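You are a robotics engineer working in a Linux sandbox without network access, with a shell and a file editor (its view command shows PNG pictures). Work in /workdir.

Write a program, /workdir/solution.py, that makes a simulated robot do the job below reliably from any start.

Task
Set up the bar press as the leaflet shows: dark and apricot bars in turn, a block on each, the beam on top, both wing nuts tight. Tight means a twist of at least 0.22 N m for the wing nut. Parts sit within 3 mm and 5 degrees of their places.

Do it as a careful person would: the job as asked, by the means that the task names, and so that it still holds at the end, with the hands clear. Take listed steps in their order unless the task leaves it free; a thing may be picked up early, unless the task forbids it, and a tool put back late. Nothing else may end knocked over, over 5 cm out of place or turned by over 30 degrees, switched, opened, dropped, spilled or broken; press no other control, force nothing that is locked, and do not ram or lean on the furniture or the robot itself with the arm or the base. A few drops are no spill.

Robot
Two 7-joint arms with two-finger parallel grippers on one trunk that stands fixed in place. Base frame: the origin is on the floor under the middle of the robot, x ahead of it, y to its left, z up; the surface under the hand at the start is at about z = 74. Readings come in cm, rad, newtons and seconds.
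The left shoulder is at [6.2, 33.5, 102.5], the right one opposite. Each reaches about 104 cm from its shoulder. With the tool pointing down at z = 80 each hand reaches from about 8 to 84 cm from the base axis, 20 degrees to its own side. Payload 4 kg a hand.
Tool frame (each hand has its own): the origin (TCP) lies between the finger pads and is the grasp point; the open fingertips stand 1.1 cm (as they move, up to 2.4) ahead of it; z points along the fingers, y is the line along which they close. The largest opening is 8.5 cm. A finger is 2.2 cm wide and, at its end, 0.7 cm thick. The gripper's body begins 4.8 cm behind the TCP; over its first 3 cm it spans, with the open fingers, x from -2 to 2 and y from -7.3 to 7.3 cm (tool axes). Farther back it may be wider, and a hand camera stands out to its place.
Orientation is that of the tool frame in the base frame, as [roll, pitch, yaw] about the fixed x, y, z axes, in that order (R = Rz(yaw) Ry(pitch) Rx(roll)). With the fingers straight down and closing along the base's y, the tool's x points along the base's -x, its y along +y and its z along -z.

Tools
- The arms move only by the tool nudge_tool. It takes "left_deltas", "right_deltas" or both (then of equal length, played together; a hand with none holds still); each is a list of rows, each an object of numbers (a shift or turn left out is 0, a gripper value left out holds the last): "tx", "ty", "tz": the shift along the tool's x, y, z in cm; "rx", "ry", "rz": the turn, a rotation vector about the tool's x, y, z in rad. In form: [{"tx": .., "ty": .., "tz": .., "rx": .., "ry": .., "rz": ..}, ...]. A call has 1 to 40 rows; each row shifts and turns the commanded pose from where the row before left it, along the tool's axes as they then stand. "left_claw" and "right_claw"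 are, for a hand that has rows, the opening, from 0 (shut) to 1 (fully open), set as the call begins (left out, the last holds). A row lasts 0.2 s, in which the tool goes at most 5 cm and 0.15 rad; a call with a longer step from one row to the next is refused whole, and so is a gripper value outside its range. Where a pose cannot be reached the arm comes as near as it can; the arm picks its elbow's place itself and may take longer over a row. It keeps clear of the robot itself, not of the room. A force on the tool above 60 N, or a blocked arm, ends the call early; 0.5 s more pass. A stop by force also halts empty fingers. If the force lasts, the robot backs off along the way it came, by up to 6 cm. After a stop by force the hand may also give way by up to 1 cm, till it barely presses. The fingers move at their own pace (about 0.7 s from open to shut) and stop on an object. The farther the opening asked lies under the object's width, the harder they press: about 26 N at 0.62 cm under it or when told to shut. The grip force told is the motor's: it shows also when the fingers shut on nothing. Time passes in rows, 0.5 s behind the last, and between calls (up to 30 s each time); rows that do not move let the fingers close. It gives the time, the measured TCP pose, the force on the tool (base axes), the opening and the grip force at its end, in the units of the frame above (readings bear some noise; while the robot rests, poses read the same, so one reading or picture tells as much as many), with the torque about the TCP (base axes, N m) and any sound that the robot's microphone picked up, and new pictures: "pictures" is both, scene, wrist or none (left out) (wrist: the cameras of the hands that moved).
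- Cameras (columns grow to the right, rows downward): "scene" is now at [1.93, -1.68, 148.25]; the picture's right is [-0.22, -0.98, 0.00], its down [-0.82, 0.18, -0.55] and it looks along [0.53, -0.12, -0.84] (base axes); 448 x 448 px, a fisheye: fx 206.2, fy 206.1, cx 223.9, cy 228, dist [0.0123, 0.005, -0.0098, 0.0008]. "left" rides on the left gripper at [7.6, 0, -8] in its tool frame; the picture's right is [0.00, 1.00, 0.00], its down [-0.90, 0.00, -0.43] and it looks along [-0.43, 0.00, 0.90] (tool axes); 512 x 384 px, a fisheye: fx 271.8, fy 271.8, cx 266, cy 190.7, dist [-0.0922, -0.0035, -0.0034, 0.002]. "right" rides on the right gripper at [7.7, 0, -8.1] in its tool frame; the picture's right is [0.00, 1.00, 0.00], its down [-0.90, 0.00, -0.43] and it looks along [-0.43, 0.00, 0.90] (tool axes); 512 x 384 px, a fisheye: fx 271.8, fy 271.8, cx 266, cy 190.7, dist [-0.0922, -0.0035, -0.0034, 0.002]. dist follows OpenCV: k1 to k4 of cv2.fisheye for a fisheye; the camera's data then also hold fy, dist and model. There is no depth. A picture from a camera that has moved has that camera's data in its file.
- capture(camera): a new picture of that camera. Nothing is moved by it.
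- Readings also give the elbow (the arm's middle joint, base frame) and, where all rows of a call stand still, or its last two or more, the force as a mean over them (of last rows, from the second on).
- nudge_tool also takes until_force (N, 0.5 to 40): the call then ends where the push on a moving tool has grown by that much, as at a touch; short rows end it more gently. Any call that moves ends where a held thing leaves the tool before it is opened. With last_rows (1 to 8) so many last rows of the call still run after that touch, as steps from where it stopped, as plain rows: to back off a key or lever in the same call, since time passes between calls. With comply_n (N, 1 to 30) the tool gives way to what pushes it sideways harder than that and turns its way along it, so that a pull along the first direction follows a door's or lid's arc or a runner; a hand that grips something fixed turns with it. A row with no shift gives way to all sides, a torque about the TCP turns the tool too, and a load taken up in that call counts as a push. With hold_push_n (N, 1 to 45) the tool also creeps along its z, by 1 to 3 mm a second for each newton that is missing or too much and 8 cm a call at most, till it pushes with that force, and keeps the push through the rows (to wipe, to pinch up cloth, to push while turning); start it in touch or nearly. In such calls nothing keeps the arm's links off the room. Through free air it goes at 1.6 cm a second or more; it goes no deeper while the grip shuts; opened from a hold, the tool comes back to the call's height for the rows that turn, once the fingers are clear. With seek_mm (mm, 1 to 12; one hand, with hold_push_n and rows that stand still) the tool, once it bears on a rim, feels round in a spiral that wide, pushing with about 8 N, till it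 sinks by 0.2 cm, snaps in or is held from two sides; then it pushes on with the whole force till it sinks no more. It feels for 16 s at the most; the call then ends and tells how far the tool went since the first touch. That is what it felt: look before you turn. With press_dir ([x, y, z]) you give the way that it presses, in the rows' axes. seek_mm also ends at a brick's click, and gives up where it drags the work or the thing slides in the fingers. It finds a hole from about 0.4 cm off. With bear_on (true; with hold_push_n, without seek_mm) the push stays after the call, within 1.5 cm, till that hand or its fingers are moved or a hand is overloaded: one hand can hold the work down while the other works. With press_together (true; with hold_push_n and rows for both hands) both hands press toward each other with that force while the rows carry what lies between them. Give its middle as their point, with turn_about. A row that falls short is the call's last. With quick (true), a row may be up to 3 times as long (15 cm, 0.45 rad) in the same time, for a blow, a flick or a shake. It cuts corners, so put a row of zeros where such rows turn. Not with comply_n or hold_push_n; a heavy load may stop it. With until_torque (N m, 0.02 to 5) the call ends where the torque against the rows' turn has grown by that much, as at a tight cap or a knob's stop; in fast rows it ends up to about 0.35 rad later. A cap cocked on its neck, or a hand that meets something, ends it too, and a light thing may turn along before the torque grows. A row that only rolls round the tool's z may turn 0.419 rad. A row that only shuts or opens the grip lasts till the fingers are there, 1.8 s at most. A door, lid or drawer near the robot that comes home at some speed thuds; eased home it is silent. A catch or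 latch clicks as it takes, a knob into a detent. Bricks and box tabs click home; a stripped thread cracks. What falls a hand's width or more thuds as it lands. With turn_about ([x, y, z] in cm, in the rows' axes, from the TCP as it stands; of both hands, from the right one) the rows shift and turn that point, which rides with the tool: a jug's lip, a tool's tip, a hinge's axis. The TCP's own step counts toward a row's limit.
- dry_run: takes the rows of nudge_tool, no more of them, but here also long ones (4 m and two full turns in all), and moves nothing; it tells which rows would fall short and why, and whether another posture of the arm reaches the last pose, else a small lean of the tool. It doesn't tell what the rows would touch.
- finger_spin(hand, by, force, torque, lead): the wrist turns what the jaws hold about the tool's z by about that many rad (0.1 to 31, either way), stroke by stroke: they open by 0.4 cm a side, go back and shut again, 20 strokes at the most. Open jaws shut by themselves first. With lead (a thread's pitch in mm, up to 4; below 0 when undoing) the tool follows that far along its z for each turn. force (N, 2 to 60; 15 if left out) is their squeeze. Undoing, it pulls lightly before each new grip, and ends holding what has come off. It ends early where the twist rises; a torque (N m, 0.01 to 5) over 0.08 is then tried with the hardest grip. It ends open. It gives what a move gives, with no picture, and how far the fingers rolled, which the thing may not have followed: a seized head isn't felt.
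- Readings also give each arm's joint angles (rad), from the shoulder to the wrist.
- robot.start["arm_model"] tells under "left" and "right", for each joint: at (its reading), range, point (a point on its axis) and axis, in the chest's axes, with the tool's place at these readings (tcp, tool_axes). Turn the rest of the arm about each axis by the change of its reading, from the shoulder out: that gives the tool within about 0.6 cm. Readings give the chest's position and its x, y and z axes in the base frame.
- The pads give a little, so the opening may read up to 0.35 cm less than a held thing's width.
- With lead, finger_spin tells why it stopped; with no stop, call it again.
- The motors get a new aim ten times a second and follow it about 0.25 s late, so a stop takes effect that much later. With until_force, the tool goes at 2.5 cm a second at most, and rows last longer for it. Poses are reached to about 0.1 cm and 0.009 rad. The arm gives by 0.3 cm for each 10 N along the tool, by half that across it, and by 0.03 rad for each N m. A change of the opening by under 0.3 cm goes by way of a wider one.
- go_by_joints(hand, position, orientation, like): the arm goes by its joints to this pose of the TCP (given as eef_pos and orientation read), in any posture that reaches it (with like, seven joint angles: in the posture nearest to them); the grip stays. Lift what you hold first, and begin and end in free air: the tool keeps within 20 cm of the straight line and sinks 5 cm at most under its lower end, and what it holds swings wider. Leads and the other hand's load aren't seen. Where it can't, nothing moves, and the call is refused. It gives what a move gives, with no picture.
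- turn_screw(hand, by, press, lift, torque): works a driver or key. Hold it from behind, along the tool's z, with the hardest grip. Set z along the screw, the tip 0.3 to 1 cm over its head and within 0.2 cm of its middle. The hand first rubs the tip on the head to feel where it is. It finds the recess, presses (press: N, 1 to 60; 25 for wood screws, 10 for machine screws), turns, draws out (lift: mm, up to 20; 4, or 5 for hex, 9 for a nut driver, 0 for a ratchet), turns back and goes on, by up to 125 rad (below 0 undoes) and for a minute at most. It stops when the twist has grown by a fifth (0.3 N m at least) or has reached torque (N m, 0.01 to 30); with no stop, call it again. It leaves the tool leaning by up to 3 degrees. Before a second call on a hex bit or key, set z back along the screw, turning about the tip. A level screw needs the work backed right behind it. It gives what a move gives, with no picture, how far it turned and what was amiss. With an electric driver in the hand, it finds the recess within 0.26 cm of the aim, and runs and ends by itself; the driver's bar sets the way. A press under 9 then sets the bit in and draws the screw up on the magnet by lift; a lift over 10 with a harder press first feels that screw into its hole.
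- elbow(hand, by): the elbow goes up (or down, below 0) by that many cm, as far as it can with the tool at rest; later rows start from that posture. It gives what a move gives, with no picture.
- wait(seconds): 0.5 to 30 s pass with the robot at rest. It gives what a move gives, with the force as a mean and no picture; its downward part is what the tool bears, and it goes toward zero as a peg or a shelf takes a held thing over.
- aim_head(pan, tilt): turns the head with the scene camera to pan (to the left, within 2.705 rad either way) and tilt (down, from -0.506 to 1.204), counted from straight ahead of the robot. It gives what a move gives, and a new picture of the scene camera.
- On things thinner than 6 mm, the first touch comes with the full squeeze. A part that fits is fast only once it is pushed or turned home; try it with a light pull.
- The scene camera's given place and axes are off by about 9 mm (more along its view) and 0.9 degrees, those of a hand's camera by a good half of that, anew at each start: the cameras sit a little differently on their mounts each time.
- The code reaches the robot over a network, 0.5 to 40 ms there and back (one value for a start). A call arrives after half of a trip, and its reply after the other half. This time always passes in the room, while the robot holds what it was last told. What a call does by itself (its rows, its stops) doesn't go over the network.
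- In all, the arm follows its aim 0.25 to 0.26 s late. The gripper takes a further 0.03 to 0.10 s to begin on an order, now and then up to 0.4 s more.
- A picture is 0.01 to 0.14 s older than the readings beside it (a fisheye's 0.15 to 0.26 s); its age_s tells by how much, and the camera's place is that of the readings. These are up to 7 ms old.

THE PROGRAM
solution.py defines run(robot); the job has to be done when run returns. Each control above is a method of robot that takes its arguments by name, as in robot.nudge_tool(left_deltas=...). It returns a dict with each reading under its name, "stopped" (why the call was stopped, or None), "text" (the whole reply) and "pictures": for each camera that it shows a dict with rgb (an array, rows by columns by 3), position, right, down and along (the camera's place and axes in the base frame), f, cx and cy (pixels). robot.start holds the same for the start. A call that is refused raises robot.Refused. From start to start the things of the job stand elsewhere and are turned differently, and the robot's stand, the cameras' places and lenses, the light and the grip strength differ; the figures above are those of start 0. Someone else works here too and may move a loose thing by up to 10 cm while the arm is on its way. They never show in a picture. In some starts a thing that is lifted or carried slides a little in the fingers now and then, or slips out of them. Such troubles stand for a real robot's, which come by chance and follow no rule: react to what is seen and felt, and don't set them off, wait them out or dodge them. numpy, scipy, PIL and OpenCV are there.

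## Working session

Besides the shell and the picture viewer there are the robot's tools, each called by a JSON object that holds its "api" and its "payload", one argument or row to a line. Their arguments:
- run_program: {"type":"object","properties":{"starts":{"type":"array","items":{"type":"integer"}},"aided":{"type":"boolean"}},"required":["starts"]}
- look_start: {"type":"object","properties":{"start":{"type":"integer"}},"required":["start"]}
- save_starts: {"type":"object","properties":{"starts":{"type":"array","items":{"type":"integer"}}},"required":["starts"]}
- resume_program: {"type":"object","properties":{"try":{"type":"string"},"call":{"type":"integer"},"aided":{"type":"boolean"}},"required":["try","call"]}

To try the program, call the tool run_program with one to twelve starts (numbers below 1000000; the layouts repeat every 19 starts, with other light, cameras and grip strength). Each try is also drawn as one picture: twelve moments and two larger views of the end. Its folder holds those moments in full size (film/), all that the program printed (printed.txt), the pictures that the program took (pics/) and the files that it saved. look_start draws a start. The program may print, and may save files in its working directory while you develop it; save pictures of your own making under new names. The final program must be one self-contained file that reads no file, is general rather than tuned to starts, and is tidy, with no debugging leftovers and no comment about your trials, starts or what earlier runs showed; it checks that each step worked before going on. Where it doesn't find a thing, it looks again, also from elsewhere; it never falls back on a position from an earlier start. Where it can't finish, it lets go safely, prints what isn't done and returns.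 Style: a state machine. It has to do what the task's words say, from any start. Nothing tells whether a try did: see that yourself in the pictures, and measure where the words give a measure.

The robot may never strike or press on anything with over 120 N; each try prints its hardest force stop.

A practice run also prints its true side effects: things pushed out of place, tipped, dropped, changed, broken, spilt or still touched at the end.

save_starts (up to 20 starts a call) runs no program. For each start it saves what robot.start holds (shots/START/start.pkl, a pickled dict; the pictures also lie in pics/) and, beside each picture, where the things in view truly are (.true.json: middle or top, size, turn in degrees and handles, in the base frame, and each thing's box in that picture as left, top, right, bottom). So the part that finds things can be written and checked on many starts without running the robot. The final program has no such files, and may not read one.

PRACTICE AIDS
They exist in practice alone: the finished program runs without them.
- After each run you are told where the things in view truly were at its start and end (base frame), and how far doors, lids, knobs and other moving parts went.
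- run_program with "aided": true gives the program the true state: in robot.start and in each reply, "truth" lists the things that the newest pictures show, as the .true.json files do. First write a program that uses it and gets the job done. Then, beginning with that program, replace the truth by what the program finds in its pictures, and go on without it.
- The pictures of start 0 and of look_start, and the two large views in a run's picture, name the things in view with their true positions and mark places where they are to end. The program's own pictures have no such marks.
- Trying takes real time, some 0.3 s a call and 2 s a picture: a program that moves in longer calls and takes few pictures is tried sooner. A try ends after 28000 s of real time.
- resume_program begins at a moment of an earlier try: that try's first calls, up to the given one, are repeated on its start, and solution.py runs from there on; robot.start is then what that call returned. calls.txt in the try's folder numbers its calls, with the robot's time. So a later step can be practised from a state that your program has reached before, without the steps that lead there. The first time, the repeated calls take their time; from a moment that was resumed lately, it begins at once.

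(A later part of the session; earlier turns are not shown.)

```bash
cd /workdir; cat src/e_find.py src/e_locate.py
```

```text
# ---------------------------------------------------------------- finding things

@dataclass
class Kind:
    """How to find one kind of thing: it shows as `stencil` in `colour` on the plan at height `level`.

    `rests` are the poses it may have, from that spot of the plan; `spread` tells how far it may be off them.
    """
    shape: Shape
    colour: object
    outline: object
    level: float
    stencil: list
    rests: list
    yaws: tuple = (0, 180)
    least_match: float = 0.45


def patch(length, width, margin=1.0):
    """The stencil of a rectangle with these half sizes that stands out from what is around it."""
    sides = [box(length, (s * (width + 0.3), s * (width + 0.3 + margin)), 1) for s in (-1, 1)]
    ends = [box((s * (length + 0.3), s * (length + 0.3 + margin)), width, 1) for s in (-1, 1)]
    return [(1, [box(length, width, 1)]), (-0.6, sides), (-0.4, ends)]


def on_level(shape, attitude):
    """The pose of the shape in that attitude, over the origin and just touching its level."""
    pose = attitude @ shift(*-shape.middle)
    return shift(z=-lowest(shape, pose)) @ pose


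def resting(shape, spread, *rolls):
    """Poses of the shape rolled by these degrees, each with the spread."""
    return [(on_level(shape, turn(x=np.radians(roll))), spread) for roll in rolls]


MAT_STENCIL = [(2 * side, [box(42, (s * 18, s * (18 - 2 * side)), 1) for s in (-1, 1)]) for side in (1, -1)]
MAT_STENCIL += [(2 * side, [box((s * 42, s * (42 - 3 * side)), 18, 1) for s in (-1, 1)]) for side in (1, -1)]
BAR_RESTS = resting(BAR, FIXED_HEIGHT, 0, 90) + resting(BAR, PROPPED, 0, 35, -35)
BLOCK_RESTS = resting(BLOCK, FIXED_HEIGHT, 0, 90, -90, 111.8, -111.8, 180) + resting(BLOCK, PROPPED, 0, 30, -30)
NUT_RESTS = [(turn(z=yaw) @ pose, spread) for yaw in np.arange(0, np.pi, np.pi / 8)
             for pose, spread in resting(NUT, FIXED_HEIGHT, 0) + resting(NUT, ALL_FREE, 90, -90)]
GROUND = ("table", "mat", "tray")
KINDS = {
    "leaflet": Kind(LEAFLET, printed, white, 74.6, [(1, [box(21, (0.2, 4), 1)]), (-1.5, [box(21, (-2.5, -0.2), 1)])],
                    [(shift(z=0.6) @ turn(x=-np.pi / 6), FIXED_HEIGHT * 3)], (-120, -60)),
    "mat": Kind(MAT, bluish, bluish, MAT_Z, MAT_STENCIL, [(shift(z=MAT_Z - TABLE_Z), FIXED_HEIGHT)], (70, 110), 0.15),
    "tray": Kind(TRAY, white, white, 76.2, patch(12, 5.75), [(np.eye(4), FIXED_HEIGHT)], least_match=0.3),
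    "base": Kind(BASE, golden, golden, 77.7, patch(12.8, 6.6), [(shift(z=BASE_HEIGHT), FIXED_HEIGHT)], least_match=0.1),
    "wall": Kind(WALL, white, None, 80.3, patch(8.8, 0.5), [(shift(z=0.5), FIXED_HEIGHT)]),
    "plate": Kind(PLATE, steel, None, 79.4, patch(4.35, 0.15, 1.2), [(shift(z=0.4), FIXED_HEIGHT)]),
    "beam": Kind(BEAM, brown, brown, 76.6, patch(12.6, 1.4), resting(BEAM, FIXED_HEIGHT, 0) + resting(BEAM, PROPPED, 0)),
    "apricot bar": Kind(BAR, apricot, golden, 76.6, patch(3.8, 1.3), BAR_RESTS),
    "block": Kind(BLOCK, golden, golden, 76.8, patch(3.9, 1.5), BLOCK_RESTS),
    "dark bar": Kind(BAR, brown, dark, 76.6, patch(3.8, 1.3), BAR_RESTS),
    "nut": Kind(NUT, busy, None, 76.0, [(1, [box(0.8, 0.8, 1)])], NUT_RESTS, (0, 1), 0.2),
}


def on_ground(point, things):
    """The spot of the table, mat or tray under a point."""
    for name, level in (("tray", MAT_Z + 0.4), ("mat", MAT_Z)):
        if any(t.distance(np.array([[*point[:2], level - 0.1]]))[0] < 0 for t in things if t.name == name):
            return np.array([*point[:2], level])
    return np.array([*point[:2], TABLE_Z])


def best_views(views, thing, others, count=5):
    """The nearest views that show a good part of the thing."""
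    points = apply(thing.pose, thing.shape.corners)
    showing = [view for view in views
               if view.sees(points).mean() > 0.3 + 0.4 * (thing.shape.high[0] < 5) and view.sees(points, others).mean() > 0.3]
    return sorted(showing, key=lambda view: np.linalg.norm(view.camera[:3, 3] - thing.middle))[:count]


def neighbours(thing, things, reach):
    points = apply(thing.pose, wireframe(thing.shape.boxes, 3))
    return [other for other in things if other is not thing and other.name not in GROUND and other.distance(points).min() < reach]


def is_propped(thing, things):
    """Whether there is a step under the thing on which it could lean."""
    points = apply(thing.pose, thing.shape.wire)
    points[:, 2] = points[:, 2].min() + 0.6
    return any(other.distance(points).min() < 0 for other in things if other is not thing)


def refine(thing, views, things, spread):
    """Fits a thing that is roughly placed; gives the share of its edges that match."""
    kind, others = KINDS[thing.name], neighbours(thing, things, 12)
    views = best_views(views, thing, others)
    if len(views) < 2:
        return 0.0
    if kind.outline:
        fit(thing, views, (14, 9, 6, 4), spread, others, kind.outline)
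    else:
        fit(thing, views, (7, 5) if thing.shape is NUT else (4,), spread, others)
    match = fit(thing, views, (3, 2, 2), spread, others)
    return match - 0.05 * (spread[3] > 0) - 0.25 * (spread is PROPPED and not is_propped(thing, things))


def turn_slots_right(wall, views, others):
    """The outline of a wall does not tell which side the slots are on; their shade does."""
    profile = [(-0.3, 0), (-0.5, 1.1), (-0.5, 2.2), (-0.5, 3.3), (-0.3, 4.4)]
    slots = np.array([(k * SLOT_PITCH, y, z) for k in range(-2, 3) for y, z in profile])

    def shade(view, pose):
        spots = np.array([apply(pose, slots + (x, 0, 0)) for x in (-0.7, 0, 0.7)])
        before, within, after = np.log(sample(view.rgb, view.project(spots))[..., 1] + 6)
        seen = view.sees(spots[::2], [replace(wall, pose=pose), *others]).all(0)
        return (np.minimum(before, after) - within - 0.03)[seen].sum()

    log("  slots", [round(float(sum(shade(view, pose) for view in views)), 1) for pose in (wall.pose, wall.pose @ HALF_TURN)])
    wall.pose = max(wall.pose, wall.pose @ HALF_TURN, key=lambda pose: sum(shade(view, pose) for view in views))


def find(name, views, area, things, count):
    """Up to `count` things of a kind in the area, apart from the known things; the clearest first."""
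    if count < 1:
        return []
    kind = KINDS[name]
    plan = Plan(views, area, kind.level, [t for t in things if t.name in ("leaflet", "shoulder bar")])
    yaws = np.radians(np.arange(*kind.yaws, max(1.5, 30 / kind.shape.high[0])))
    picture = plan.paint(kind.colour)
    if name == "mat":  # paint over what lies on it
        picture = cv2.morphologyEx(np.maximum(picture, np.median(picture)), cv2.MORPH_CLOSE, np.ones((65, 65)))
    answer, yaw = plan.respond(picture, kind.stencil, yaws)
    found, taken = [], things
    for _ in range(count + 8):
        for thing in taken:
            near = answer > 0.1
            if thing.name == name or thing.name not in (*GROUND, "rack") and name not in GROUND:
                answer[near] *= thing.distance(plan.points[near], plumb=True) > 1.2
        peak = np.unravel_index(answer.argmax(), answer.shape)
        strength, spot = answer[peak], shift(*on_ground(plan.points[peak], things)) @ turn(z=yaw[peak])
        if strength < 0.15 or sum(score > 2 * strength + kind.least_match + 0.2 for score, _ in found) >= count:
            break
        answer[np.linalg.norm(plan.points - plan.points[peak], axis=-1) < 3] = 0
        taken = [Thing(name, kind.shape, spot @ rest) for rest, _ in kind.rests]
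        matches = [refine(guess, views, things, spread) for guess, (_, spread) in zip(taken, kind.rests)]
        taken = [taken[np.argmax(matches)]] if max(matches) > kind.least_match else []
        found += [(max(matches) + 2 * strength, thing) for thing in taken]
    return [thing for _, thing in sorted(found, key=lambda pair: -pair[0])[:count]]


def find_rack(part, views, things):
    """The rack in which the part stands, in a list that is empty if there is none."""
    shape, spot = RACKS[part.shape], shift(*part.pose[:2, 3], MAT_Z) @ turn(z=heading(part.pose))
    guesses = [Thing("rack", shape, spot @ shift(y=-slit)) for slit in shape.slits]
    others = [thing for thing in neighbours(part, things, 20) if thing.shape is not shape] + [part]
    matches = [fit(guess, best_views(views, part, others), (4, 2, 2), FIXED_HEIGHT * 0.2, others) for guess in guesses]
    log("rack", part.name, np.array(matches))
    return [guesses[np.argmax(matches)]] if max(matches) > 0.35 else []
# ---------------------------------------------------------------- finding a fallen thing

LEAST_SCORE = 0.8


class StrangeEdges:
    """The edges in a view that no known thing accounts for."""

    def __init__(self, view, things):
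        smooth = cv2.GaussianBlur(np.sqrt(view.rgb), (0, 0), 0.7) * 100
        dx, dy = (cv2.Sobel(smooth, -1, k, 1 - k) for k in (1, 0))
        pixels = np.argwhere(cv2.Canny(dx.astype(np.int16), dy.astype(np.int16), 110, 240, L2gradient=True))[:, ::-1]
        slopes = np.stack([dx, dy], -1)[pixels[:, 1], pixels[:, 0]]
        slopes = slopes[np.arange(len(slopes)), np.linalg.norm(slopes, axis=2).argmax(1)]
        across, weight = unit(slopes), ramp(np.linalg.norm(slopes, axis=1), -200, 600)
        for thing in (thing for thing in things if len(thing.shape.points)):
            points, outward = visible_edges(view, thing, neighbours(thing, things, 4), False)
            if len(points) > 3:
                known = view.project(apply(thing.pose, points))
                normals = unit(view.project(apply(thing.pose, points + 0.01 * outward)) - known)
                distance, nearest = cKDTree(known).query(pixels, 4)
                off = np.abs(((pixels[:, None] - known[nearest]) * normals[nearest]).sum(-1))
                parallel = np.abs((across[:, None] * normals[nearest]).sum(-1)) > 0.9
                weight[((distance < 6) & (off < 1.6) & parallel).any(1)] = 0
        pixels, edges = pixels[weight > 0], np.c_[across, weight][weight > 0]
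        distance, nearest = cKDTree(pixels).query(np.moveaxis(np.indices(view.rgb.shape[:2])[::-1], 0, -1))
        self.view, self.table = view, np.dstack([distance, edges[nearest]]).astype(np.float32)

    def near(self, pixels):
        """For the nearest edge to each pixel: its distance, the way across it, and its weight."""
        column, row = (np.round(pixels[..., k]).astype(int).clip(0, self.table.shape[1 - k] - 1) for k in (0, 1))
        found = self.table[row, column]
        return found[..., 0], found[..., 1:3], found[..., 3]

    def support(self, points, tangents, tolerance):
        """How well edges in the view, within so many pixels, bear out these pieces of edges in space."""
        pixels = self.view.project(points)
        distance, across, weight = self.near(pixels)
        skew = (unit(self.view.project(points + 0.05 * tangents) - pixels) * across).sum(-1)
        return weight * np.exp(-(distance / tolerance) ** 2 - (skew / 0.3) ** 2)


def edges_in_space(pictures, points, things):
    """Those of the points on which edges from several views meet, with the edge's direction and weight at each."""
    def weights(picture, points):
        distance, _, weight = picture.near(picture.view.project(points))
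        return weight * (distance < 1.5)

    points = points[sum(weights(picture, points) > 0 for picture in pictures) >= 3]
    planes = []
    for picture in pictures:
        pixels = picture.view.project(points)
        slopes = [((picture.view.project(points + step) - pixels) * picture.near(pixels)[1]).sum(1) for step in 0.01 * np.eye(3)]
        planes.append(unit(np.transpose(slopes)) * np.sqrt(weights(picture, points) * picture.view.sees(points, things))[:, None])
    spreads, axes = np.linalg.eigh(np.einsum("vni,vnj->nij", planes, planes))
    weight = spreads.sum(1) - 40 * spreads[:, 0]
    keep = (weight > 2) & (spreads[:, 1] > 0.1)
    return points[keep], axes[keep, :, 0], weight[keep]


def frames_along(points, directions, random):
    """A pose at each point, with its x along the direction and any roll about it."""
    sideways = unit(np.cross(directions, random.normal(size=directions.shape)))
    frames = np.tile(np.eye(4), (len(points), 1, 1))
    frames[:, :3] = np.stack([directions, sideways, np.cross(directions, sideways), points], -1)
    return frames


def distinct_best(shape, poses, merits, count):
    """The poses of highest merit, leaving out those that are much like a better one."""
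    poses = poses[np.argsort(-merits)]
    marks = np.c_[poses[:, :3, :3] @ shape.middle + poses[:, :3, 3], 2.5 * np.abs(poses[:, :3, 0]), 1.5 * np.abs(poses[:, :3, 2])]
    _, first = np.unique(np.round(marks / 0.8), axis=0, return_index=True)
    return poses[np.sort(first)[:count]]


def jolts(shape, size, count, random):
    """Random small steps of a shape about its middle."""
    steps, arm = np.tile(np.eye(4), (count, 1, 1)), max(shape.high[0], 2)
    steps[:, :3, :3] = Rotation.from_rotvec(random.normal(size=(count, 3)) * size / np.array([2, arm, arm])).as_matrix()
    steps[:, :3, 3] = random.normal(size=(count, 3)) * size * (1.5, 0.6, 0.6) + shape.middle - steps[:, :3, :3] @ shape.middle
    return steps


def misfit(thing, things):
    """By how many cm a thing cuts into others, or hangs in the air."""
    threaded = ("base",) * (thing.shape in (BEAM, NUT))
    solid = [other for other in things if other.name not in ("rack", *threaded)]
    return max(0, -0.2 - clearance(thing.shape, thing.pose, solid), clearance(thing.shape, thing.pose, things) - 0.4)


def locate(name, views, centre, things, hints):
    """The thing that lies anyhow near the centre, or None; `hints` are poses that it may well have.

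    Its edges are laid at random on strange ones, the best tries are bred, and the best of those are fitted.
    """
    shape, random = KINDS[name].shape, np.random.default_rng(len(things))
    things = [thing for thing in things if thing.distance(centre[None])[0] < 24]
    pictures = [StrangeEdges(view, things) for view in views]
    area = around(centre, 9 + shape.high[0] / 2)
    grid = np.concatenate([level_grid(area, 0.2, z).reshape(-1, 3) for z in np.arange(TABLE_Z + 0.2, FREE_AIR_Z + 1, 0.2)])
    points, directions, weights = edges_in_space(pictures, grid, things)
    on_outline = (np.abs(shape.points - shape.middle) > (shape.high - shape.low) / 2 - 0.01).sum(1) >= 2
    telling = np.flatnonzero(on_outline | (shape is not WALL))

    def merit(poses, samples, tolerance):
        picks = telling[np.linspace(0, len(telling) - 1, samples).astype(int)]
        turns = poses[:, :3, :3].transpose(0, 2, 1)
        spots, tangents = shape.points[picks] @ turns + poses[:, None, :3, 3], shape.tangents[picks] @ turns
        return sum(picture.support(spots, tangents, tolerance) for picture in pictures).mean(1)

    def score(guess):
        match = fit(guess, views, (4, 3, 2, 2), ALL_FREE, neighbours(guess, things, 10)) - misfit(guess, things)
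        strangeness = merit(guess.pose[None], 200, 1.5)[0]
        guess.why = (round(match, 2), round(float(strangeness), 2))  # dev
        return match + 0.3 * strangeness - (match < 0.47)

    poses = []
    if len(points):
        seen, own = random.choice(len(points), 60000, p=weights ** 4 / (weights ** 4).sum()), random.choice(telling, 60000)
        poses = (frames_along(points[seen], directions[seen] * random.choice((-1, 1), (len(seen), 1)), random)
                 @ np.linalg.inv(frames_along(shape.points[own], shape.tangents[own], random)))
        poses = poses[(poses[:, 2, :3] @ shape.corners.T).min(1) + poses[:, 2, 3] > TABLE_Z - 0.5]
        poses = distinct_best(shape, poses, merit(poses, 24, 5), 600)
        for size, count in ((0.4, 300), (0.3, 150), (0.2, 80), (0.15, 40), (0.1, 25), (0.06, 12)):
            poses = np.concatenate([poses, np.resize(poses, (6000, 4, 4)) @ jolts(shape, size, 6000, random)])
            poses = distinct_best(shape, poses, merit(poses, 48, 1.5 + 7 * size), count)
    guesses = [Thing(name, shape, pose) for pose in (*hints, *poses)]
    scores = [score(guess) for guess in guesses]
    log("  locate", name, len(hints), [(int(k), round(float(scores[k]), 2), *map(float, guesses[k].why), guesses[k].middle.round(1).tolist()) for k in np.argsort(scores)[::-1][:3]])
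    return guesses[np.argmax(scores)] if max(scores, default=0) > LEAST_SCORE else None
```

```bash
cd /workdir; cat src/f_grips.py src/g_cell.py src/g_plan.py
```

```text
# ---------------------------------------------------------------- grips and places

@dataclass(eq=False)
class Grip:
    """The tool's pose in a thing's frame, the width between the pads, and how awkward the grip is.

    With a `cant`, the hand comes that much askew and the thing straightens between the closing pads.
    """
    pose: np.ndarray
    width: float
    cost: float
    cant: np.ndarray = None

    def on(self, thing):
        """The tool's pose for taking the thing."""
        return thing.pose @ (self.pose if self.cant is None else self.cant @ self.pose)

    def hand(self, gap_each_side):
        return hand_shape(self.opening(gap_each_side), self.width)

    def opening(self, gap_each_side):
        return min(self.width + 2 * gap_each_side, FULL_OPENING)

    def spans(self, opening):
        """Whether shut fingers that stand at this opening have the thing between them."""
        return -min(0.45, 0.6 * self.width) < opening - self.width < 0.25


def grips(point, across, width, depths, degrees, sideways=(0,), cost=0.0):
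    """Grips that close along the y of the axes `across` and come at the point from above or at an angle about that y.

    The fingertips pass the point by one of the `depths`; `sideways` shifts the point along x.
    """
    return [Grip(shift(x) @ shift(*point) @ across @ turn(z=flip) @ turn(y=np.radians(angle)) @ FINGERS_DOWN
                 @ shift(z=depth - fingertip_reach(width)), width, cost + 1.5 * (depths[0] - depth) + 0.25 * abs(x))
            for x in sideways for flip in (0, np.pi) for angle in degrees for depth in depths]


ALONG_X, ALONG_Y, ALONG_Z = turn(z=np.pi / 2), np.eye(4), turn(x=np.pi / 2)
LEANS = (0, -7, 7, -15, 15, -25, 25, -35, 35)
ALL_ROUND = range(-180, 180, 10)
FITTING_GRIPS = {
    WALL: grips((0, 0, 3.3), ALONG_Y, 1.0, [0.75], LEANS),
    PLATE: grips((0, 0, 2.6), ALONG_Y, 0.3, [0.85, 0.5], LEANS, (0, -2.3, 2.3)),
    BAR: grips((0, 0, 1.5), ALONG_Y, 3.0, [0.6, 0.3], LEANS, (0, -1.6, 1.6)),
    BLOCK: grips((0, 0, 2.9), ALONG_Y, 1.6, [1.0, 0.5], LEANS),
    BEAM: grips((0, 0, 0.9), ALONG_Y, 2.8, [0.65, 0.3], LEANS, (0, -3, 3, -6, 6))
    + [replace(grip, cant=shift(y=1.4 * side) @ turn(x=-angle * side) @ shift(y=-1.4 * side))
       for side in (-1, 1) for angle in (0.2, 0.28) for grip in grips((0, 0, 0.9), ALONG_Y, 2.8, [0.5], [0], cost=10 * angle)],
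    NUT: grips((0, 0, 0.7), ALONG_Y, 1.75, [0.45], [0]),
}
OTHER_GRIPS = {
    WALL: grips((0, 0, 2.2), ALONG_Z, 4.4, [0.3], ALL_ROUND, (0, -4, 4)),
    PLATE: grips((0, 0, 1.8), ALONG_Z, 3.6, [0.8, 0.05], ALL_ROUND, (0, -3, 3)),
    BAR: grips((0, 0, 1), ALONG_X, 7.6, [0.5, 0.1, -0.3], ALL_ROUND, cost=0.5)
    + grips((0, 0, 1), ALONG_Y, 3.0, [0.5, 0.1, -0.3, -0.5], ALL_ROUND, (0, -2, 2))
    + grips((0, 0, 1), ALONG_Z, 2.0, [0.5, 0, -0.5], ALL_ROUND, (0, -2, 2)),
    BLOCK: grips((0, 0, 0.9), ALONG_X, 7.8, [0.5, 0.1], ALL_ROUND, cost=0.7) + grips((0, 0, 2.9), ALONG_X, 5.1, [0.5, 0.1], ALL_ROUND)
    + grips((0, 0, 1.8), ALONG_Z, 3.6, [0.5, 0.1], ALL_ROUND, cost=0.5) + grips((0, 0, 0.9), ALONG_Y, 3.1, [0.5, 0.1], ALL_ROUND, cost=0.3),
    BEAM: grips((0, 0, 0.8), ALONG_Z, 1.6, [0.6], ALL_ROUND, (0, -5, 5))
    + grips((0, 0, 1.1), ALONG_Y, 2.8, [0.3, 0], ALL_ROUND, (0, -5, 5)),
    NUT: grips((0, 0, 0.7), ALONG_Y, 1.75, [0.3], LEANS) + grips((0, 0, 1.6), ALONG_X, 4.24, [0.6], LEANS, cost=0.5)
    + [grip for cant in (-0.37, 0.37) for grip in grips((0, 0, 1.45), turn(z=cant) @ ALONG_X, 4.1, np.arange(1.0, 0.35, -0.06),
                                                        [side * angle for side in (-1, 1) for angle in range(72, 100, 4)])],
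}
UPSIDE_DOWN = {shape: shift(z=shape.high[2]) @ turn(x=np.pi) for shape in (WALL, PLATE, BAR, BEAM)}


def same_poses(shape, pose):
    """All the poses in which the shape looks as it does in this one."""
    if shape is WALL:
        return [pose, pose @ UPSIDE_DOWN[WALL] @ HALF_TURN]
    poses = [pose, pose @ HALF_TURN]
    return poses + [p @ UPSIDE_DOWN[shape] for p in poses if shape in UPSIDE_DOWN]


def right_way_up(thing):
    """The thing in the one of its like poses that is most upright."""
    return replace(thing, pose=max(same_poses(thing.shape, thing.pose), key=lambda pose: round(pose[2, 2], 3)))


@dataclass(eq=False)
class Place:
    """Where a part goes, in the base's frame. It meets the press `entry` above its seat, and is let go up to `drop` above."""
    name: str
    seat: np.ndarray
    entry: float
    drop: float = 0.0
    part: Thing = None

    @property
    def dip(self):
        return 0.44 * (self.name == "wall")

    @property
    def slant(self):
        return shift(x=-0.3) @ turn(y=0.05) if self.name == "wall" else np.eye(4)

    @property
    def probes(self):
        steps = (0, 0.06, -0.06, 0.12, -0.12, 0.18, -0.18)
        if self.name == "wall":
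            return [(0, y) for y in steps]
        return sorted(itertools.product(steps, (0, 0.12, -0.12)), key=lambda probe: np.hypot(*probe))[:9]


def places():
    """The parts' places in the leaflet's order. The base's x points to the robot's left."""
    across, cells = turn(z=np.pi / 2), SLOT_PITCH * np.array([1.5, 0.5, -0.5, -1.5])
    return ([Place("wall", turn(z=yaw) @ shift(0, GROOVE_Y, -GROOVE_DEPTH), GROOVE_DEPTH) for yaw in (0, np.pi)]
            + [Place("plate", shift(k * SLOT_PITCH) @ across, MOULD_TOP) for k in (0, 1, -1, 2, -2)]
            + [Place(name, shift(x) @ across, MOULD_TOP, 3.0) for name, x in zip(["dark bar", "apricot bar"] * 2, cells)]
            + [Place("block", shift(x, 0, 2.0) @ across, MOULD_TOP - 2.0) for x in cells]
            + [Place("beam", shift(z=SHOULDER_TOP), STUD_TOP - SHOULDER_TOP)]
            + [Place("nut", shift(x, 0, SHOULDER_TOP + 1.6), STUD_TOP - SHOULDER_TOP - 1.6) for x in (-STUD_X, STUD_X)])


@dataclass
class Transfer:
    """A way to carry a thing: the hand, its grip, the pose in which the thing is let go, and what for."""
    thing: Thing
    hand: str
    grip: Grip
    goal: np.ndarray
    cost: float
    purpose: str = "fit"
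# ---------------------------------------------------------------- moving about the table

PARKS = {"left": tool_pose((37, 48, 93), 0.5), "right": tool_pose((37, -48, 93), -0.5)}
SURVEY = {"left": [(36, 36), (64, 36), (64, 10), (36, 10)], "right": [(36, -16), (64, -16), (64, -44), (36, -44)]}
THREE_SIDES = ((1.9, 0.5), (0, 0.15), (-1.9, 0.45))
SIX_SIDES = ((2.0, 0.6), (1.0, 0.55), (0, 0.05), (0, -0.5), (-1.0, 0.55), (-2.0, 0.6))


class Cell:
    """The arms among the known things. As a rule one hand works while the other is parked."""

    def __init__(self, robot):
        self.arms = Arms(robot)
        self.things = [TABLE, SHOULDER_BAR]
        self.loads = {}
        self.busy = set(HANDS)
        self.sweeps = 0
        for hand, arm in self.arms.kinematics.items():
            self.arms.kinematics[other_hand(hand)].other_arm = arm.skeleton(PARKS[hand], arm.posture(PARKS[hand]))

    def named(self, *names):
        return [thing for thing in self.things if thing.name in names]

    def apart_from(self, part):
        return [thing for thing in self.things if thing is not part]

    def held(self, hand):
        """The hand's load, with its pose in the base frame."""
        return replace(self.loads[hand], pose=self.arms.pose(hand) @ self.loads[hand].pose)

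    def is_free(self, hand, pose, also=()):
        return self.arms.kinematics[hand].spare(pose) > 0 and clearance(hand_shape(), pose, [*self.things, *also]) > 1

    def underside(self, hand, pose):
        """How low the hand and its load reach at that pose."""
        load = self.loads.get(hand)
        return min(lowest(hand_shape(1.0), pose), lowest(load.shape, pose @ load.pose) if load else np.inf)

    def raised(self, hand, pose, floor):
        """The pose lifted until the hand and its load are above the floor."""
        lift = floor - self.underside(hand, pose)
        return self.arms.kinematics[hand].within_reach(shift(z=lift) @ pose) if lift > 0.7 else pose

    def route(self, hand, goal):
        """Up and across to the goal or a pose over it; higher if the leaflet is in the way or the load swings low."""
        start = self.arms.pose(hand)
        for floor in FREE_AIR_Z + np.array([0, 3, 7, 14]):
            up, over = self.raised(hand, start, floor), self.raised(hand, goal, floor)
            if all(self.underside(hand, pose) > FREE_AIR_Z - 0.8 and clearance(hand_shape(), pose, self.named("leaflet")) > 1
                   for pose in self.arms.leg(hand, up, over, 4.5)[::2]):
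                break
        return [over] if up is start else [up, over]

    def go(self, hand, route, **options):
        stopped = self.arms.move({hand: route}, **options)
        if stopped:
            raise Setback(f"the {hand} arm was {stopped}")

    def feel(self, hand, travel, force, step=0.4):
        """Moves the hand by a vector, `step` cm a row, till it meets that force. Tells whether it did."""
        return self.arms.nudge({hand: self.arms.steps(hand, travel, step)}, until_force=force) is not None

    def lift_elbow(self, hand):
        if self.arms.elbow_swing(hand) > 0.6:
            log("elbow", self.arms.joints(hand))
            self.arms.call("elbow", hand=hand, by=20)

    def park(self, hand):
        """An arm whose elbow stays swung to the side goes by its joints, high over everything."""
        if hand not in self.busy:
            return
        self.lift_elbow(hand)
        if self.arms.elbow_swing(hand) > 1:
            log("untwist", self.arms.joints(hand))
            self.go(hand, [self.raised(hand, self.arms.pose(hand), FREE_AIR_Z + 17)])
            self.arms.take_posture(hand, shift(z=15) @ PARKS[hand])
        self.go(hand, self.route(hand, PARKS[hand]))
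        self.lift_elbow(hand)
        log("parked", self.arms.joints(hand))
        self.busy.remove(hand)

    def travel(self, hand, goal, opening=None, alone=True):
        """Takes the hand to a pose, swiftly through free air and gently down among the things."""
        if alone:
            self.park(other_hand(hand))
        self.busy.add(hand)
        if self.arms.elbow_swing(hand) > 1:
            self.park(hand)
            self.busy.add(hand)
        route = self.route(hand, goal)
        self.go(hand, route, **claw(hand, opening))
        self.lift_elbow(hand)
        if route[-1] is not goal:
            self.go(hand, [goal], speed=2, until_force=10)
        if gap(self.arms.pose(hand), goal)[0] > 1.5:
            raise Setback(f"the {hand} arm did not get where it should")

    def look_from(self, hand, pose, alone=True):
        self.travel(hand, pose, FULL_OPENING, alone)
        return self.arms.look(hand)[0]

    def vantage(self, hand, target, distance, yaws, slants, sideways=0.0, also=()):
        """The first free pose that shows the target; yaws count from the way the shoulder faces it."""
        x, y, _ = target - self.arms.kinematics[hand].shoulder
        for yaw, slant, farther in itertools.product(yaws, slants, (0, 5)):
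            pose = view_pose(target, distance + farther, np.arctan2(y, x) + yaw, slant) @ shift(y=sideways)
            if self.is_free(hand, pose, also):
                return pose
        return None

    def nearest_hands(self, point):
        return sorted(HANDS, key=lambda hand: np.linalg.norm(point - self.arms.kinematics[hand].shoulder))

    def look_round(self, target, distance, hands=None, sides=THREE_SIDES):
        """Views of a spot from several sides, each given as yaw and slant."""
        views = []
        for yaw, slant in sides:
            for hand in hands or self.nearest_hands(target):
                pose = self.vantage(hand, target, distance, yaw * np.array([1, 0.7, 0.4]), slant + np.array([0, -0.2, 0.2, -0.45, 0.4]))
                if pose is not None:
                    views.append(self.look_from(hand, pose))
                    break
        return views

    def sweep(self):
        """Views of the whole table from both hands, each time from somewhat different spots."""
        back, views = 4 * (self.sweeps % 3), []
        self.sweeps += 1
        self.busy = set(HANDS)
        for hand in HANDS:
            self.go(hand, [self.raised(hand, self.arms.pose(hand), FREE_AIR_Z + 7)], **claw(hand, FULL_OPENING))
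        for spots in zip(*SURVEY.values()):
            poses = {hand: view_pose(np.array([x - back, y, MAT_Z]), 36, 0, 0.09 + back / 30) for hand, (x, y) in zip(HANDS, spots)}
            if views:
                self.arms.move({hand: [pose] for hand, pose in poses.items()})
            else:
                for hand, pose in poses.items():
                    self.arms.take_posture(hand, pose)
            views += self.arms.look(*HANDS)
        return views
# ---------------------------------------------------------------- planning

MEETING_POINT = (42, 0, 96)
HAND_GAP = 0.6
STAND_OFF = 12.0
HOVER = 3.5


def offering(hand, roll, lean):
    """The pose in which a hand holds its load out toward the other hand."""
    return shift(*MEETING_POINT) @ turn(x=-lean * SIDES[hand]) @ FINGERS_DOWN @ turn(z=roll)


def attitude_of(thing):
    """How the thing is tilted, whichever way it faces."""
    return turn(z=-heading(thing.pose)) @ shift(*-thing.pose[:3, 3]) @ thing.pose


class Planner(Cell):
    """Works out how `part` gets to `place`: which hand takes it how, and where to."""

    def __init__(self, robot):
        super().__init__(robot)
        self.base = self.place = self.part = self.transfer = None
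        self.failures = Counter()

    def strain(self, hand, pose):
        """How awkward a pose is for the arm; infinite if it is out of reach."""
        spare, lean = self.arms.kinematics[hand].spare(pose), np.arccos(min(1, -pose[2, 2]))
        return lean + lean ** 2 + 2 * max(0, 0.4 - spare) if spare > 0 else np.inf

    def is_held(self, part):
        return part is self.part and bool(self.loads)

    def holds(self, part, to_fit, hands=HANDS):
        """The hands and grips that reach the part, each with its cost; the easiest come first."""
        choices = FITTING_GRIPS[part.shape] + ([] if to_fit else OTHER_GRIPS[part.shape])
        if self.is_held(part):
            (hand, load), = self.loads.items()
            grip = Grip(inverse(load.pose), self.transfer.grip.width, 0.0)
            suits = grip.width == choices[0].width and (part.shape is not NUT or load.pose[2, 2] < -0.998)
            return [(hand, grip, 0.0)] if suits or not to_fit else []
        found = []
        for grip in choices:
            tool = grip.on(part)
            if tool[2, 2] < -0.4 and lowest(grip.hand(0.45), tool) > TABLE_Z - 0.1:
                found += [(hand, grip, grip.cost + self.strain(hand, tool) + self.failures[hand, grip]) for hand in hands]
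        return sorted((hold for hold in found if hold[2] < np.inf), key=lambda hold: hold[2])

    def has_room(self, part, grip, giver=None):
        """Whether the open hand can come in round the part, also beside a hand that gives it."""
        hand, tool = grip.hand(0.45), grip.on(part)
        things = self.apart_from(part) + [part]
        if giver:
            taker, far = other_hand(giver.name), tool @ shift(z=-STAND_OFF)
            if (SIDES[taker] * (giver.pose - tool)[1, 2] < 0.3 or self.strain(taker, far) == np.inf
                    or any(clearance(hand, tool @ shift(z=-back), [giver]) < HAND_GAP for back in (0, 3, 6))):
                return False
        return self.is_held(part) or all(clearance(hand, shift(z=0.1) @ tool @ shift(z=-back), things) > 0.1 for back in (0, HOVER))

    def plan(self, part, goals, purpose, giver=None, rise=3.0, drop=0.0):
        """The easiest transfer of the part to one of the goals in which the hand touches nothing else, or None.

        The hand has to reach `rise` above the goal, and may let go up to `drop` above it.
        """
        options, goals = [], np.array(goals).reshape(-1, 4, 4)
        for hand, grip, cost in self.holds(part, purpose == "fit", [other_hand(giver.name)] if giver else HANDS):
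            ends = goals @ grip.pose
            heights = (ends[:, 2, :3] @ grip.hand(0.25).corners.T).min(1) + ends[:, 2, 3]
            options += [Transfer(part, hand, grip, goals[k], cost + self.strain(hand, shift(z=rise) @ ends[k]), purpose)
                        for k in np.flatnonzero((ends[:, 2, 2] < -0.3) & (heights > MAT_Z + 0.1))]
        has_room = functools.cache(lambda grip: self.has_room(part, grip, giver))
        for option in sorted((option for option in options if option.cost < np.inf), key=lambda option: option.cost):
            for height in np.arange(drop * 0.8, drop + 0.01, 0.1) if has_room(option.grip) else ():
                goal = shift(z=height) @ option.goal
                if clearance(option.grip.hand(0.25), goal @ option.grip.pose, self.apart_from(part)) > 0.1:
                    return replace(option, goal=goal)
        return None

    def plan_fitting(self, part, giver=None):
        seat = self.base.pose @ self.place.seat
        goals = same_poses(part.shape, seat)
        if part.shape is NUT:  # a far stud is reached with the hand leaning a little
            leans = [turn(*lean * unit(np.cross(seat[:3, 3] - arm.shoulder, (0, 0, 1))))
                     for arm in self.arms.kinematics.values() for lean in (0, 0.04, 0.07, 0.1)]
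            goals = [shift(*seat[:3, 3]) @ lean @ turn(z=yaw) for lean in leans for yaw in np.arange(0, 2 * np.pi, np.pi / 3)]
        return self.plan(part, goals, "fit", giver, self.place.entry + 1, self.place.drop)

    def free_poses(self, part):
        """Upright poses for the part on clear spots of the mat; roomy ones that both hands reach come first."""
        others = [thing for thing in self.apart_from(part) if thing.name not in ("table", "mat")]
        spots = apply(self.named("mat")[0].pose, level_grid(((-37.5, 37.5), (-13.5, 13.5)), 3, 0).reshape(-1, 3))
        room = np.min([thing.distance(spots, plumb=True) for thing in others], axis=0).clip(max=9)
        reaches = [np.linalg.norm((spots - arm.shoulder)[:, :2], axis=1) for arm in self.arms.kinematics.values()]
        awkward = sum(np.maximum(np.abs(reach - 48) - 12, 0) for reach in reaches)
        poses = (shift(*spots[index]) @ turn(z=yaw) for index in np.argsort(0.3 * awkward - room)[:60]
                 for yaw in np.arange(0, np.pi, np.pi / 6))
        return list(itertools.islice((pose for pose in poses if clearance(part.shape, pose, others) > 2), 90))

    def handy_poses(self, part):
        """Free poses from which the part can be fitted."""
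        poses, known = self.free_poses(part), self.things
        self.things = self.apart_from(part)
        handy = list(itertools.islice((pose for pose in poses if self.plan_fitting(replace(part, pose=pose))), 18))
        self.things = known
        return handy

    def plan_setting_down(self, part, spots, attitude):
        return self.plan(part, [goal for spot in spots for flip in (np.eye(4), HALF_TURN)
                                for goal in same_poses(part.shape, spot @ flip @ on_level(part.shape, attitude))], "set down")

    def can_offer(self, hand, tool, part):
        """Whether there is room for the hand and for the part that it holds out."""
        return self.is_free(hand, tool) and clearance(part.shape, part.pose, self.apart_from(self.part)) > 1

    def plan_handing_over(self, part):
        """A transfer to the other hand, which can then fit the part."""
        plans = []
        for hand, grip, cost in itertools.islice((hold for hold in self.holds(part, False) if self.has_room(part, hold[1])), 150):
            if plans and cost > min(plan.cost for plan in plans) - 3.0:
                break
            for tool in (offering(hand, roll, lean) for roll in np.arange(0, 2 * np.pi, np.pi / 6) for lean in (0.8, 1.2)):
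                offered = replace(part, pose=tool @ inverse(grip.pose))
                onward = self.can_offer(hand, tool, offered) and self.plan_fitting(right_way_up(offered), Thing(hand, grip.hand(0.5), tool))
                if onward:
                    plans.append(Transfer(part, hand, grip, offered.pose, cost + self.strain(hand, tool) + onward.cost, "hand over"))
        return min(plans, key=lambda plan: plan.cost, default=None)

    def ways(self, part):
        """The ways to go on with a part, best first: fit it, stand it up, hand it over, or bring it to a handier spot."""
        yield self.plan_fitting(part)
        spots, tipping = self.handy_poses(part), np.arctan2(part.shape.high[1], part.shape.middle[2])
        for tilt in (0, 0.3, -0.3, 0.45, -0.45):
            if abs(tilt) + 0.1 < tipping:
                yield self.plan_setting_down(part, spots, turn(x=tilt))
        yield self.plan_handing_over(part)
        yield self.plan_setting_down(part, spots, attitude_of(part))

    def make_plan(self):
        transfer = next(filter(None, self.ways(self.part)), None)
        if not transfer:
            raise Setback(f"there is no way to take the {self.part.name}")
        self.transfer = transfer
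        log("  plan", transfer.purpose, transfer.hand, transfer.grip.width, transfer.cost, "at", self.part.middle, "tilt", np.degrees(np.arccos(self.part.pose[2, 2].clip(-1, 1))), "grip", transfer.grip.pose[:3, 3], transfer.grip.pose[:3, 2])
```

```bash
cd /workdir; sed -n 1,300p src/h_job.py
```

```text
# ---------------------------------------------------------------- the job

STOCK = {"wall": 2, "plate": 5, "beam": 1, "apricot bar": 2, "block": 4, "dark bar": 2, "nut": 2}
THREAD_PITCH = 0.125
TIGHT_TWIST = 0.34
PATIENCE = 110


class Job(Planner):
    """The state machine: each state is a method that gives the next one.

    survey > calibrate > take_stock > choose > inspect > pick > align > insert > press_home > choose ... > finish.
    A nut goes align > start_nut > tighten. A part that lies awkwardly goes by set_down or hand_over.
    A setback leads to recover, and from there to search, restock, resight or give_up.
    """

    def __init__(self, robot):
        super().__init__(robot)
        self.places, self.views, self.area = places(), [], None
        self.origins, self.phantoms = {}, []
        self.patience, self.setbacks, self.misses = PATIENCE, 0, 0

    def step(self, state):
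        """Runs one state. Each state uses up some of the patience for the present place, a setback more."""
        self.patience -= 1
        try:
            if self.patience == 0:
                raise Setback("this takes too many tries")
            return state()
        except (Setback, ArithmeticError, LookupError, ValueError) as setback:
            log("SETBACK", state.__name__, setback if isinstance(setback, Setback) else traceback.format_exc())
            print(f"Setback in {state.__name__}: {setback}.")
            self.setbacks += 1
            self.patience -= 5
            return self.recover if self.patience > -30 else None

    def open_places(self):
        return [place for place in self.places if place.part is None]

    def fitted(self):
        return [place.part for place in self.places if place.part]

    def loose(self, name):
        return [thing for thing in self.named(name) if thing not in self.fitted()]

    # ------------------------------------------------------------ looking about

    def survey(self):
        self.things = [TABLE, SHOULDER_BAR]
        self.arms.mounts.update(self.arms.given_mounts)
        self.views = self.sweep()
        self.base = self.find_one("base", WORK_AREA)
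        self.base.pose = shift(*self.base.pose[:2, 3], MAT_Z + BASE_HEIGHT) @ turn(z=heading(self.base.pose) % np.pi)
        views = best_views(self.views, self.base, [], 12)
        fit(self.base, views, (20, 14, 10, 6), FIXED_HEIGHT, colour=golden, calibrate=HANDS)
        fit(self.base, views, (4, 3, 2), FIXED_HEIGHT, calibrate=HANDS)
        behind = np.round(self.base.pose[:2, 3])[:, None] + ((6, 40), (-42, 42))
        self.things += find("leaflet", self.views, behind, self.things, 1)
        return self.calibrate

    def find_one(self, name, area):
        found = find(name, self.views, area, self.things, 1)
        if not found:
            raise Setback(f"the {name} is not to be seen")
        self.things += found
        return found[0]

    def calibrate(self):
        """Corrects the places of the hand cameras, till all their views of the base agree."""
        for hand in reversed(HANDS):
            self.views += self.look_round(self.base.pose[:3, 3], 27, [hand])
        views = best_views(self.views, self.base, [], 12)
        fit(self.base, views, (20, 14, 10, 6), colour=golden, calibrate=HANDS)
        fit(self.base, views, (4, 3), calibrate=HANDS)
        self.base.pose[2, 3] = MAT_Z + BASE_HEIGHT
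        match = fit(self.base, views, (4, 3, 2, 2), ALL_FREE * (1, 1, 0, 1, 1, 1), calibrate=HANDS, axes=self.base.pose)
        log("calibrated", match, self.base.pose[:3, 3], heading(self.base.pose))
        if match < 0.7:
            raise Setback("the views of the base do not agree")
        self.area = np.round(self.find_one("mat", WORK_AREA).pose[:2, 3])[:, None] + ((-20, 42), (-64, 48))
        self.things += find("tray", self.views, WORK_AREA, self.things, 1)
        return self.take_stock

    def take_stock(self):
        """Forgets the loose parts that the views do not show, and finds those that are missing."""
        for name, count in STOCK.items():
            for part in self.loose(name):
                if refine(replace(part), self.views, self.apart_from(part), FIXED_HEIGHT) < 0.6 * KINDS[name].least_match:
                    log("forgotten", name, part.middle)
                    self.things.remove(part)
            self.things += find(name, self.views, self.area, self.things + self.phantoms, count - len(self.named(name)))
            log(name, [thing.middle.round(1).tolist() for thing in self.loose(name)])
        for part in self.loose("wall")[:1] + self.loose("plate")[:1]:
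            for rack in find_rack(part, self.views, self.things):
                self.things = [thing for thing in self.things if thing.shape is not rack.shape] + [rack]
        return self.choose

    # ------------------------------------------------------------ fetching a part

    def choose(self):
        if not self.open_places():
            return self.finish
        if self.place is not self.open_places()[0]:
            self.place, self.part, self.transfer = self.open_places()[0], None, None
            self.patience, self.setbacks, self.phantoms, self.failures = PATIENCE, 0, [], Counter()
        name = self.place.name
        parts = [self.part] if self.part in self.things else self.loose(name)
        if not parts or self.misses and len(self.named(name)) < STOCK[name]:
            return self.search
        self.transfer = min(filter(None, map(self.plan_fitting, parts)), key=lambda plan: plan.cost, default=None)
        self.part, self.misses = self.transfer.thing if self.transfer else parts[0], 0
        return self.inspect

    def inspect(self):
        """Looks at the part from both sides, since it may have been moved, and plans how to take it."""
        part, name = self.part, self.part.name
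        target = self.origins[name] = part.middle
        hands, yaw = self.nearest_hands(target), 0.0
        if self.transfer:
            hand, tool = self.transfer.hand, self.transfer.grip.on(part)
            hands, yaw = (hand, other_hand(hand)), wrap(heading(tool) - self.arms.kinematics[hand].bearing(tool))
        poses = ((hand, self.vantage(hand, target, 17 + 1.3 * part.shape.high[0], (yaw, yaw / 2, 0), (0.26, 0.55, 0.8, 0, -0.3), side))
                 for hand in hands for side in (-8, 8, 0))
        self.views = [self.look_from(*pair) for pair in itertools.islice((pair for pair in poses if pair[1] is not None), 2)]
        self.things.remove(part)
        guesses = [replace(part)] + find(name, self.views, around(target, part.shape.high[0] + 5), self.things, 1)
        matches = [refine(guess, self.views, self.things, FIXED_HEIGHT) + 0.03 * rank for rank, guess in enumerate(guesses)]
        log("inspect", name, hands[0], np.array(matches), "moved by", guesses[np.argmax(matches)].middle - target)
        if max(matches) < 0.45:
            self.phantoms.append(part)
            raise Setback(f"the {name} is not where it was")
        return self.go_for(guesses[np.argmax(matches)])

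    def go_for(self, part):
        self.part = part
        self.things.append(part)
        if part.shape is WALL:
            turn_slots_right(part, self.views, neighbours(part, self.things, 12))
            refine(part, self.views, self.things, FIXED_HEIGHT)
        self.make_plan()
        return self.pick

    def pick(self):
        hand, grip, part = self.transfer.hand, self.transfer.grip, self.part
        roomy = part.shape is not PLATE and clearance(grip.hand(0.7), shift(z=0.1) @ grip.on(part), self.things) > 0.1
        self.travel(hand, grip.on(part) @ shift(z=-HOVER), grip.opening(0.7 if roomy else 0.45))
        view, = self.arms.look(hand)
        seen, others = replace(part), neighbours(part, self.things, 12)
        match = fit(seen, [view], (8, 4, 2), FIXED_HEIGHT, others)
        log("  hover", match, seen.middle - part.middle, roomy)
        if match < 0.3 or np.linalg.norm(seen.middle - part.middle) > 0.4:
            raise Setback(f"the {part.name} is not where it was")
        fit(part, self.views + [view], (4, 2, 2), FIXED_HEIGHT, others)
        self.loads[hand] = self.grasp(hand, grip, part)
        self.things.remove(part)
        if part.shape is NUT and part.middle[2] > self.base.pose[2, 3] + SHOULDER_TOP and self.is_threaded():
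            self.arms.roll(hand, max(0, 1.6 - self.arms.rolled(hand)), 0.12, until_torque=0.25)
            return self.tighten
        caught = self.feel(hand, (0, 0, HOVER), 12, 0.5)
        self.check_load()
        if caught:
            self.let_go(self.held(hand).pose, 0.45)
            raise Setback(f"the {part.name} is caught on something")
        return self.examine if self.transfer.purpose == "hand over" else self.onward()

    def grasp(self, hand, grip, part):
        """Goes in from just behind the part and shuts the fingers on it. Gives the part in the tool's frame."""
        tool = grip.on(part)
        if part.shape is NUT or grip.width > 7:
            self.arms.settle(hand, tool @ shift(z=-2.2), np.zeros(3))
        else:
            self.arms.move({hand: [tool @ shift(z=-2.2)]}, speed=0.5, until_force=6)
        to_ground = 0.25 * (part.shape is PLATE and grip.width > 1)
        self.feel(hand, ((tool - self.arms.pose(hand))[:3, 3] @ tool[:3, 2] + to_ground) * tool[:3, 2], 6, 0.4 - to_ground)
        log("  at grip", (inverse(tool) @ self.arms.pose(hand))[:3, 3], self.arms.force(hand), self.arms.reading["stopped"] or "")
        if gap(tool, self.arms.pose(hand))[0] > 0.5:
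            raise Setback(f"the fingers met something before the {part.name}")
        self.arms.set_opening(hand, 0)
        log("  closed", (inverse(tool) @ self.arms.pose(hand))[:3, 3], self.arms.force(hand), self.arms.opening(hand), self.arms.reading[f"{hand}_gripper_force"])
        if not grip.spans(self.arms.opening(hand)):
            raise Setback(f"the {part.name} is not between the fingers")
        x, _, z = (inverse(self.arms.pose(hand)) @ tool)[:3, 3]
        return replace(part, pose=shift(x, 0, z) @ inverse(grip.pose))

    def onward(self):
        return {"fit": self.align, "set down": self.set_down, "hand over": self.hand_over}[self.transfer.purpose]

    def has_grip(self):
        return self.transfer.grip.spans(self.arms.opening(self.transfer.hand))

    def check_load(self):
        if not self.has_grip():
            raise Setback(f"the {self.part.name} has slipped out of the fingers")

    def carry(self, goal):
        """Takes the load to a pose, with care over the last cm of the way down. Tells whether it got there freely."""
        hand = self.transfer.hand
        self.travel(hand, shift(z=2) @ goal)
        self.check_load()
        touched = self.feel(hand, (0, 0, -2), 4, 0.5)
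        self.check_load()
        return not touched

    def let_go(self, pose, gap_each_side):
        """Opens the fingers and draws them back; the part is then taken to be at the pose."""
        hand = self.transfer.hand
        self.arms.set_opening(hand, self.transfer.grip.opening(gap_each_side))
        self.part = replace(self.loads.pop(hand), pose=pose)
        self.things.append(self.part)
        self.go(hand, [self.arms.pose(hand) @ shift(z=-3)], speed=1.5)

    def set_down(self):
        hand, goal = self.transfer.hand, self.transfer.goal
        self.carry(shift(z=-0.3) @ goal @ inverse(self.loads[hand].pose))
        log("  set down", (self.held(hand).pose - goal)[:3, 3], goal[:3, 3], goal[2, 2])
        self.let_go(goal, 0.7)
        return self.choose if self.patience > 0 else self.finish

    def examine(self):
        """The free hand sees how the part sits in the fingers, and the way on is planned for that."""
        hand, other = self.transfer.hand, other_hand(self.transfer.hand)
        load = self.loads[hand]
        offers = [offering(hand, roll, lean) for lean in (0.8, 0.4) for roll in (0, np.pi, np.pi / 2, -np.pi / 2)]
        self.travel(hand, max(offers, key=lambda tool: self.can_offer(hand, tool, replace(load, pose=tool @ load.pose))))
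        views, held, fingers = self.arms.look(hand), self.held(hand), self.arms.body(hand)
        for yaws in ((1.5, 1.2, 0.9), (2.4, 2.1, 1.8)):
            pose = self.vantage(other, held.middle, 22, SIDES[other] * np.array(yaws), (0.8, 0.6), also=[held, fingers])
            if pose is not None:
                views.append(self.look_from(other, pose, alone=False))
        self.park(other)
        self.check_load()
        guesses = [replace(load, pose=fingers.pose @ shift(x, 0, z) @ turn(y=pitch) @ load.pose)
                   for x, z, pitch in itertools.product((0, -0.6, 0.6), (0, 0.6), (0, -0.15, 0.15))]
        matches = [fit(guess, views, (9, 6, 4, 2, 2), IN_FINGERS, [fingers], axes=fingers.pose) for guess in guesses]
        if max(matches) > 0.4:
            held = guesses[np.argmax(matches)]
        log("examined", len(views), max(matches), (inverse(fingers.pose) @ held.pose @ inverse(load.pose))[:3, 3], rotation_vector(inverse(fingers.pose) @ held.pose @ inverse(load.pose)))
        if held.shape is WALL:
            turn_slots_right(held, views, [fingers])
        load.pose = min(same_poses(load.shape, inverse(fingers.pose) @ held.pose), key=lambda pose: round(pose[2, 2], 3))
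        self.part = self.held(hand)
        self.make_plan()
        return self.onward()

    def hand_over(self):
        giver, taker = self.transfer.hand, other_hand(self.transfer.hand)
        self.travel(giver, self.transfer.goal @ self.transfer.grip.pose)
        self.check_load()
        part, fingers = right_way_up(self.held(giver)), self.arms.body(giver)
        onward = self.plan_fitting(part, fingers)
        if not onward:
            raise Setback(f"the {taker} hand cannot take the {part.name} over")
        log("  taker", onward.cost, onward.grip.pose[:3, 3], onward.grip.pose[:3, 2], onward.grip.on(part)[:3, 2])
        self.travel(taker, onward.grip.on(part) @ shift(z=-STAND_OFF), onward.grip.opening(0.55), alone=False)
        self.go(taker, [onward.grip.on(part) @ shift(z=-HOVER)], speed=2, until_force=6)
        match = fit(part, self.arms.look(taker), (6, 3, 2), ALL_FREE * 0.03, [fingers])
        log("  hover", match, part.middle - self.held(giver).middle)
        self.check_load()
        load = self.grasp(taker, onward.grip, part)
        self.arms.set_opening(giver, self.transfer.grip.opening(0.5))
        self.loads, self.transfer = {taker: load}, onward
        self.go(giver, [self.arms.pose(giver) @ shift(z=-STAND_OFF)], speed=1.5)
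        self.check_load()
        return self.examine

    # ------------------------------------------------------------ fitting a part

    def seat(self):
        """The place in the base's frame. Plates, bars and blocks go by the walls, which have some play."""
        if self.place.name in ("wall", "beam", "nut"):
            return self.place.seat
        walls = [(inverse(self.base.pose) @ place.part.pose - place.seat)[:3, 3] for place in self.places[:2]]
        x, y, _ = np.mean(walls, axis=0)
        return shift(x, y) @ self.place.seat @ turn(z=(walls[1][0] - walls[0][0]) / (2 * GROOVE_Y))

    def tool_at(self, height, offset=np.eye(4)):
        """The tool's pose with its load that far above the seat, and offset in the base's axes."""
        load, seat = self.loads[self.transfer.hand], self.seat()
        middle = shift(*seat[:3, 3])
        seats = same_poses(load.shape, self.base.pose @ shift(z=height) @ middle @ offset @ inverse(middle) @ seat)
        if load.shape is NUT:
            seats = [shift(*(seats[0] - self.transfer.goal)[:3, 3]) @ self.transfer.goal]
        return min(seats, key=lambda seat: gap(seat, self.transfer.goal)[1]) @ inverse(load.pose)

    def height(self):
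        """How far the load is above its seat."""
        return self.held(self.transfer.hand).pose[2, 3] - (self.base.pose @ self.place.seat)[2, 3]

    def move_base(self, pose):
        for part in self.fitted():
            part.pose = pose @ inverse(self.base.pose) @ part.pose
        self.base.pose = pose

    def measure(self):
        """Fits the load, the base and its walls to a picture taken just above the place."""
        hand = self.transfer.hand
        view, = self.arms.look(hand)
        self.check_load()
        held, base = self.held(hand), replace(self.base)
        before = held.pose  # dev
```

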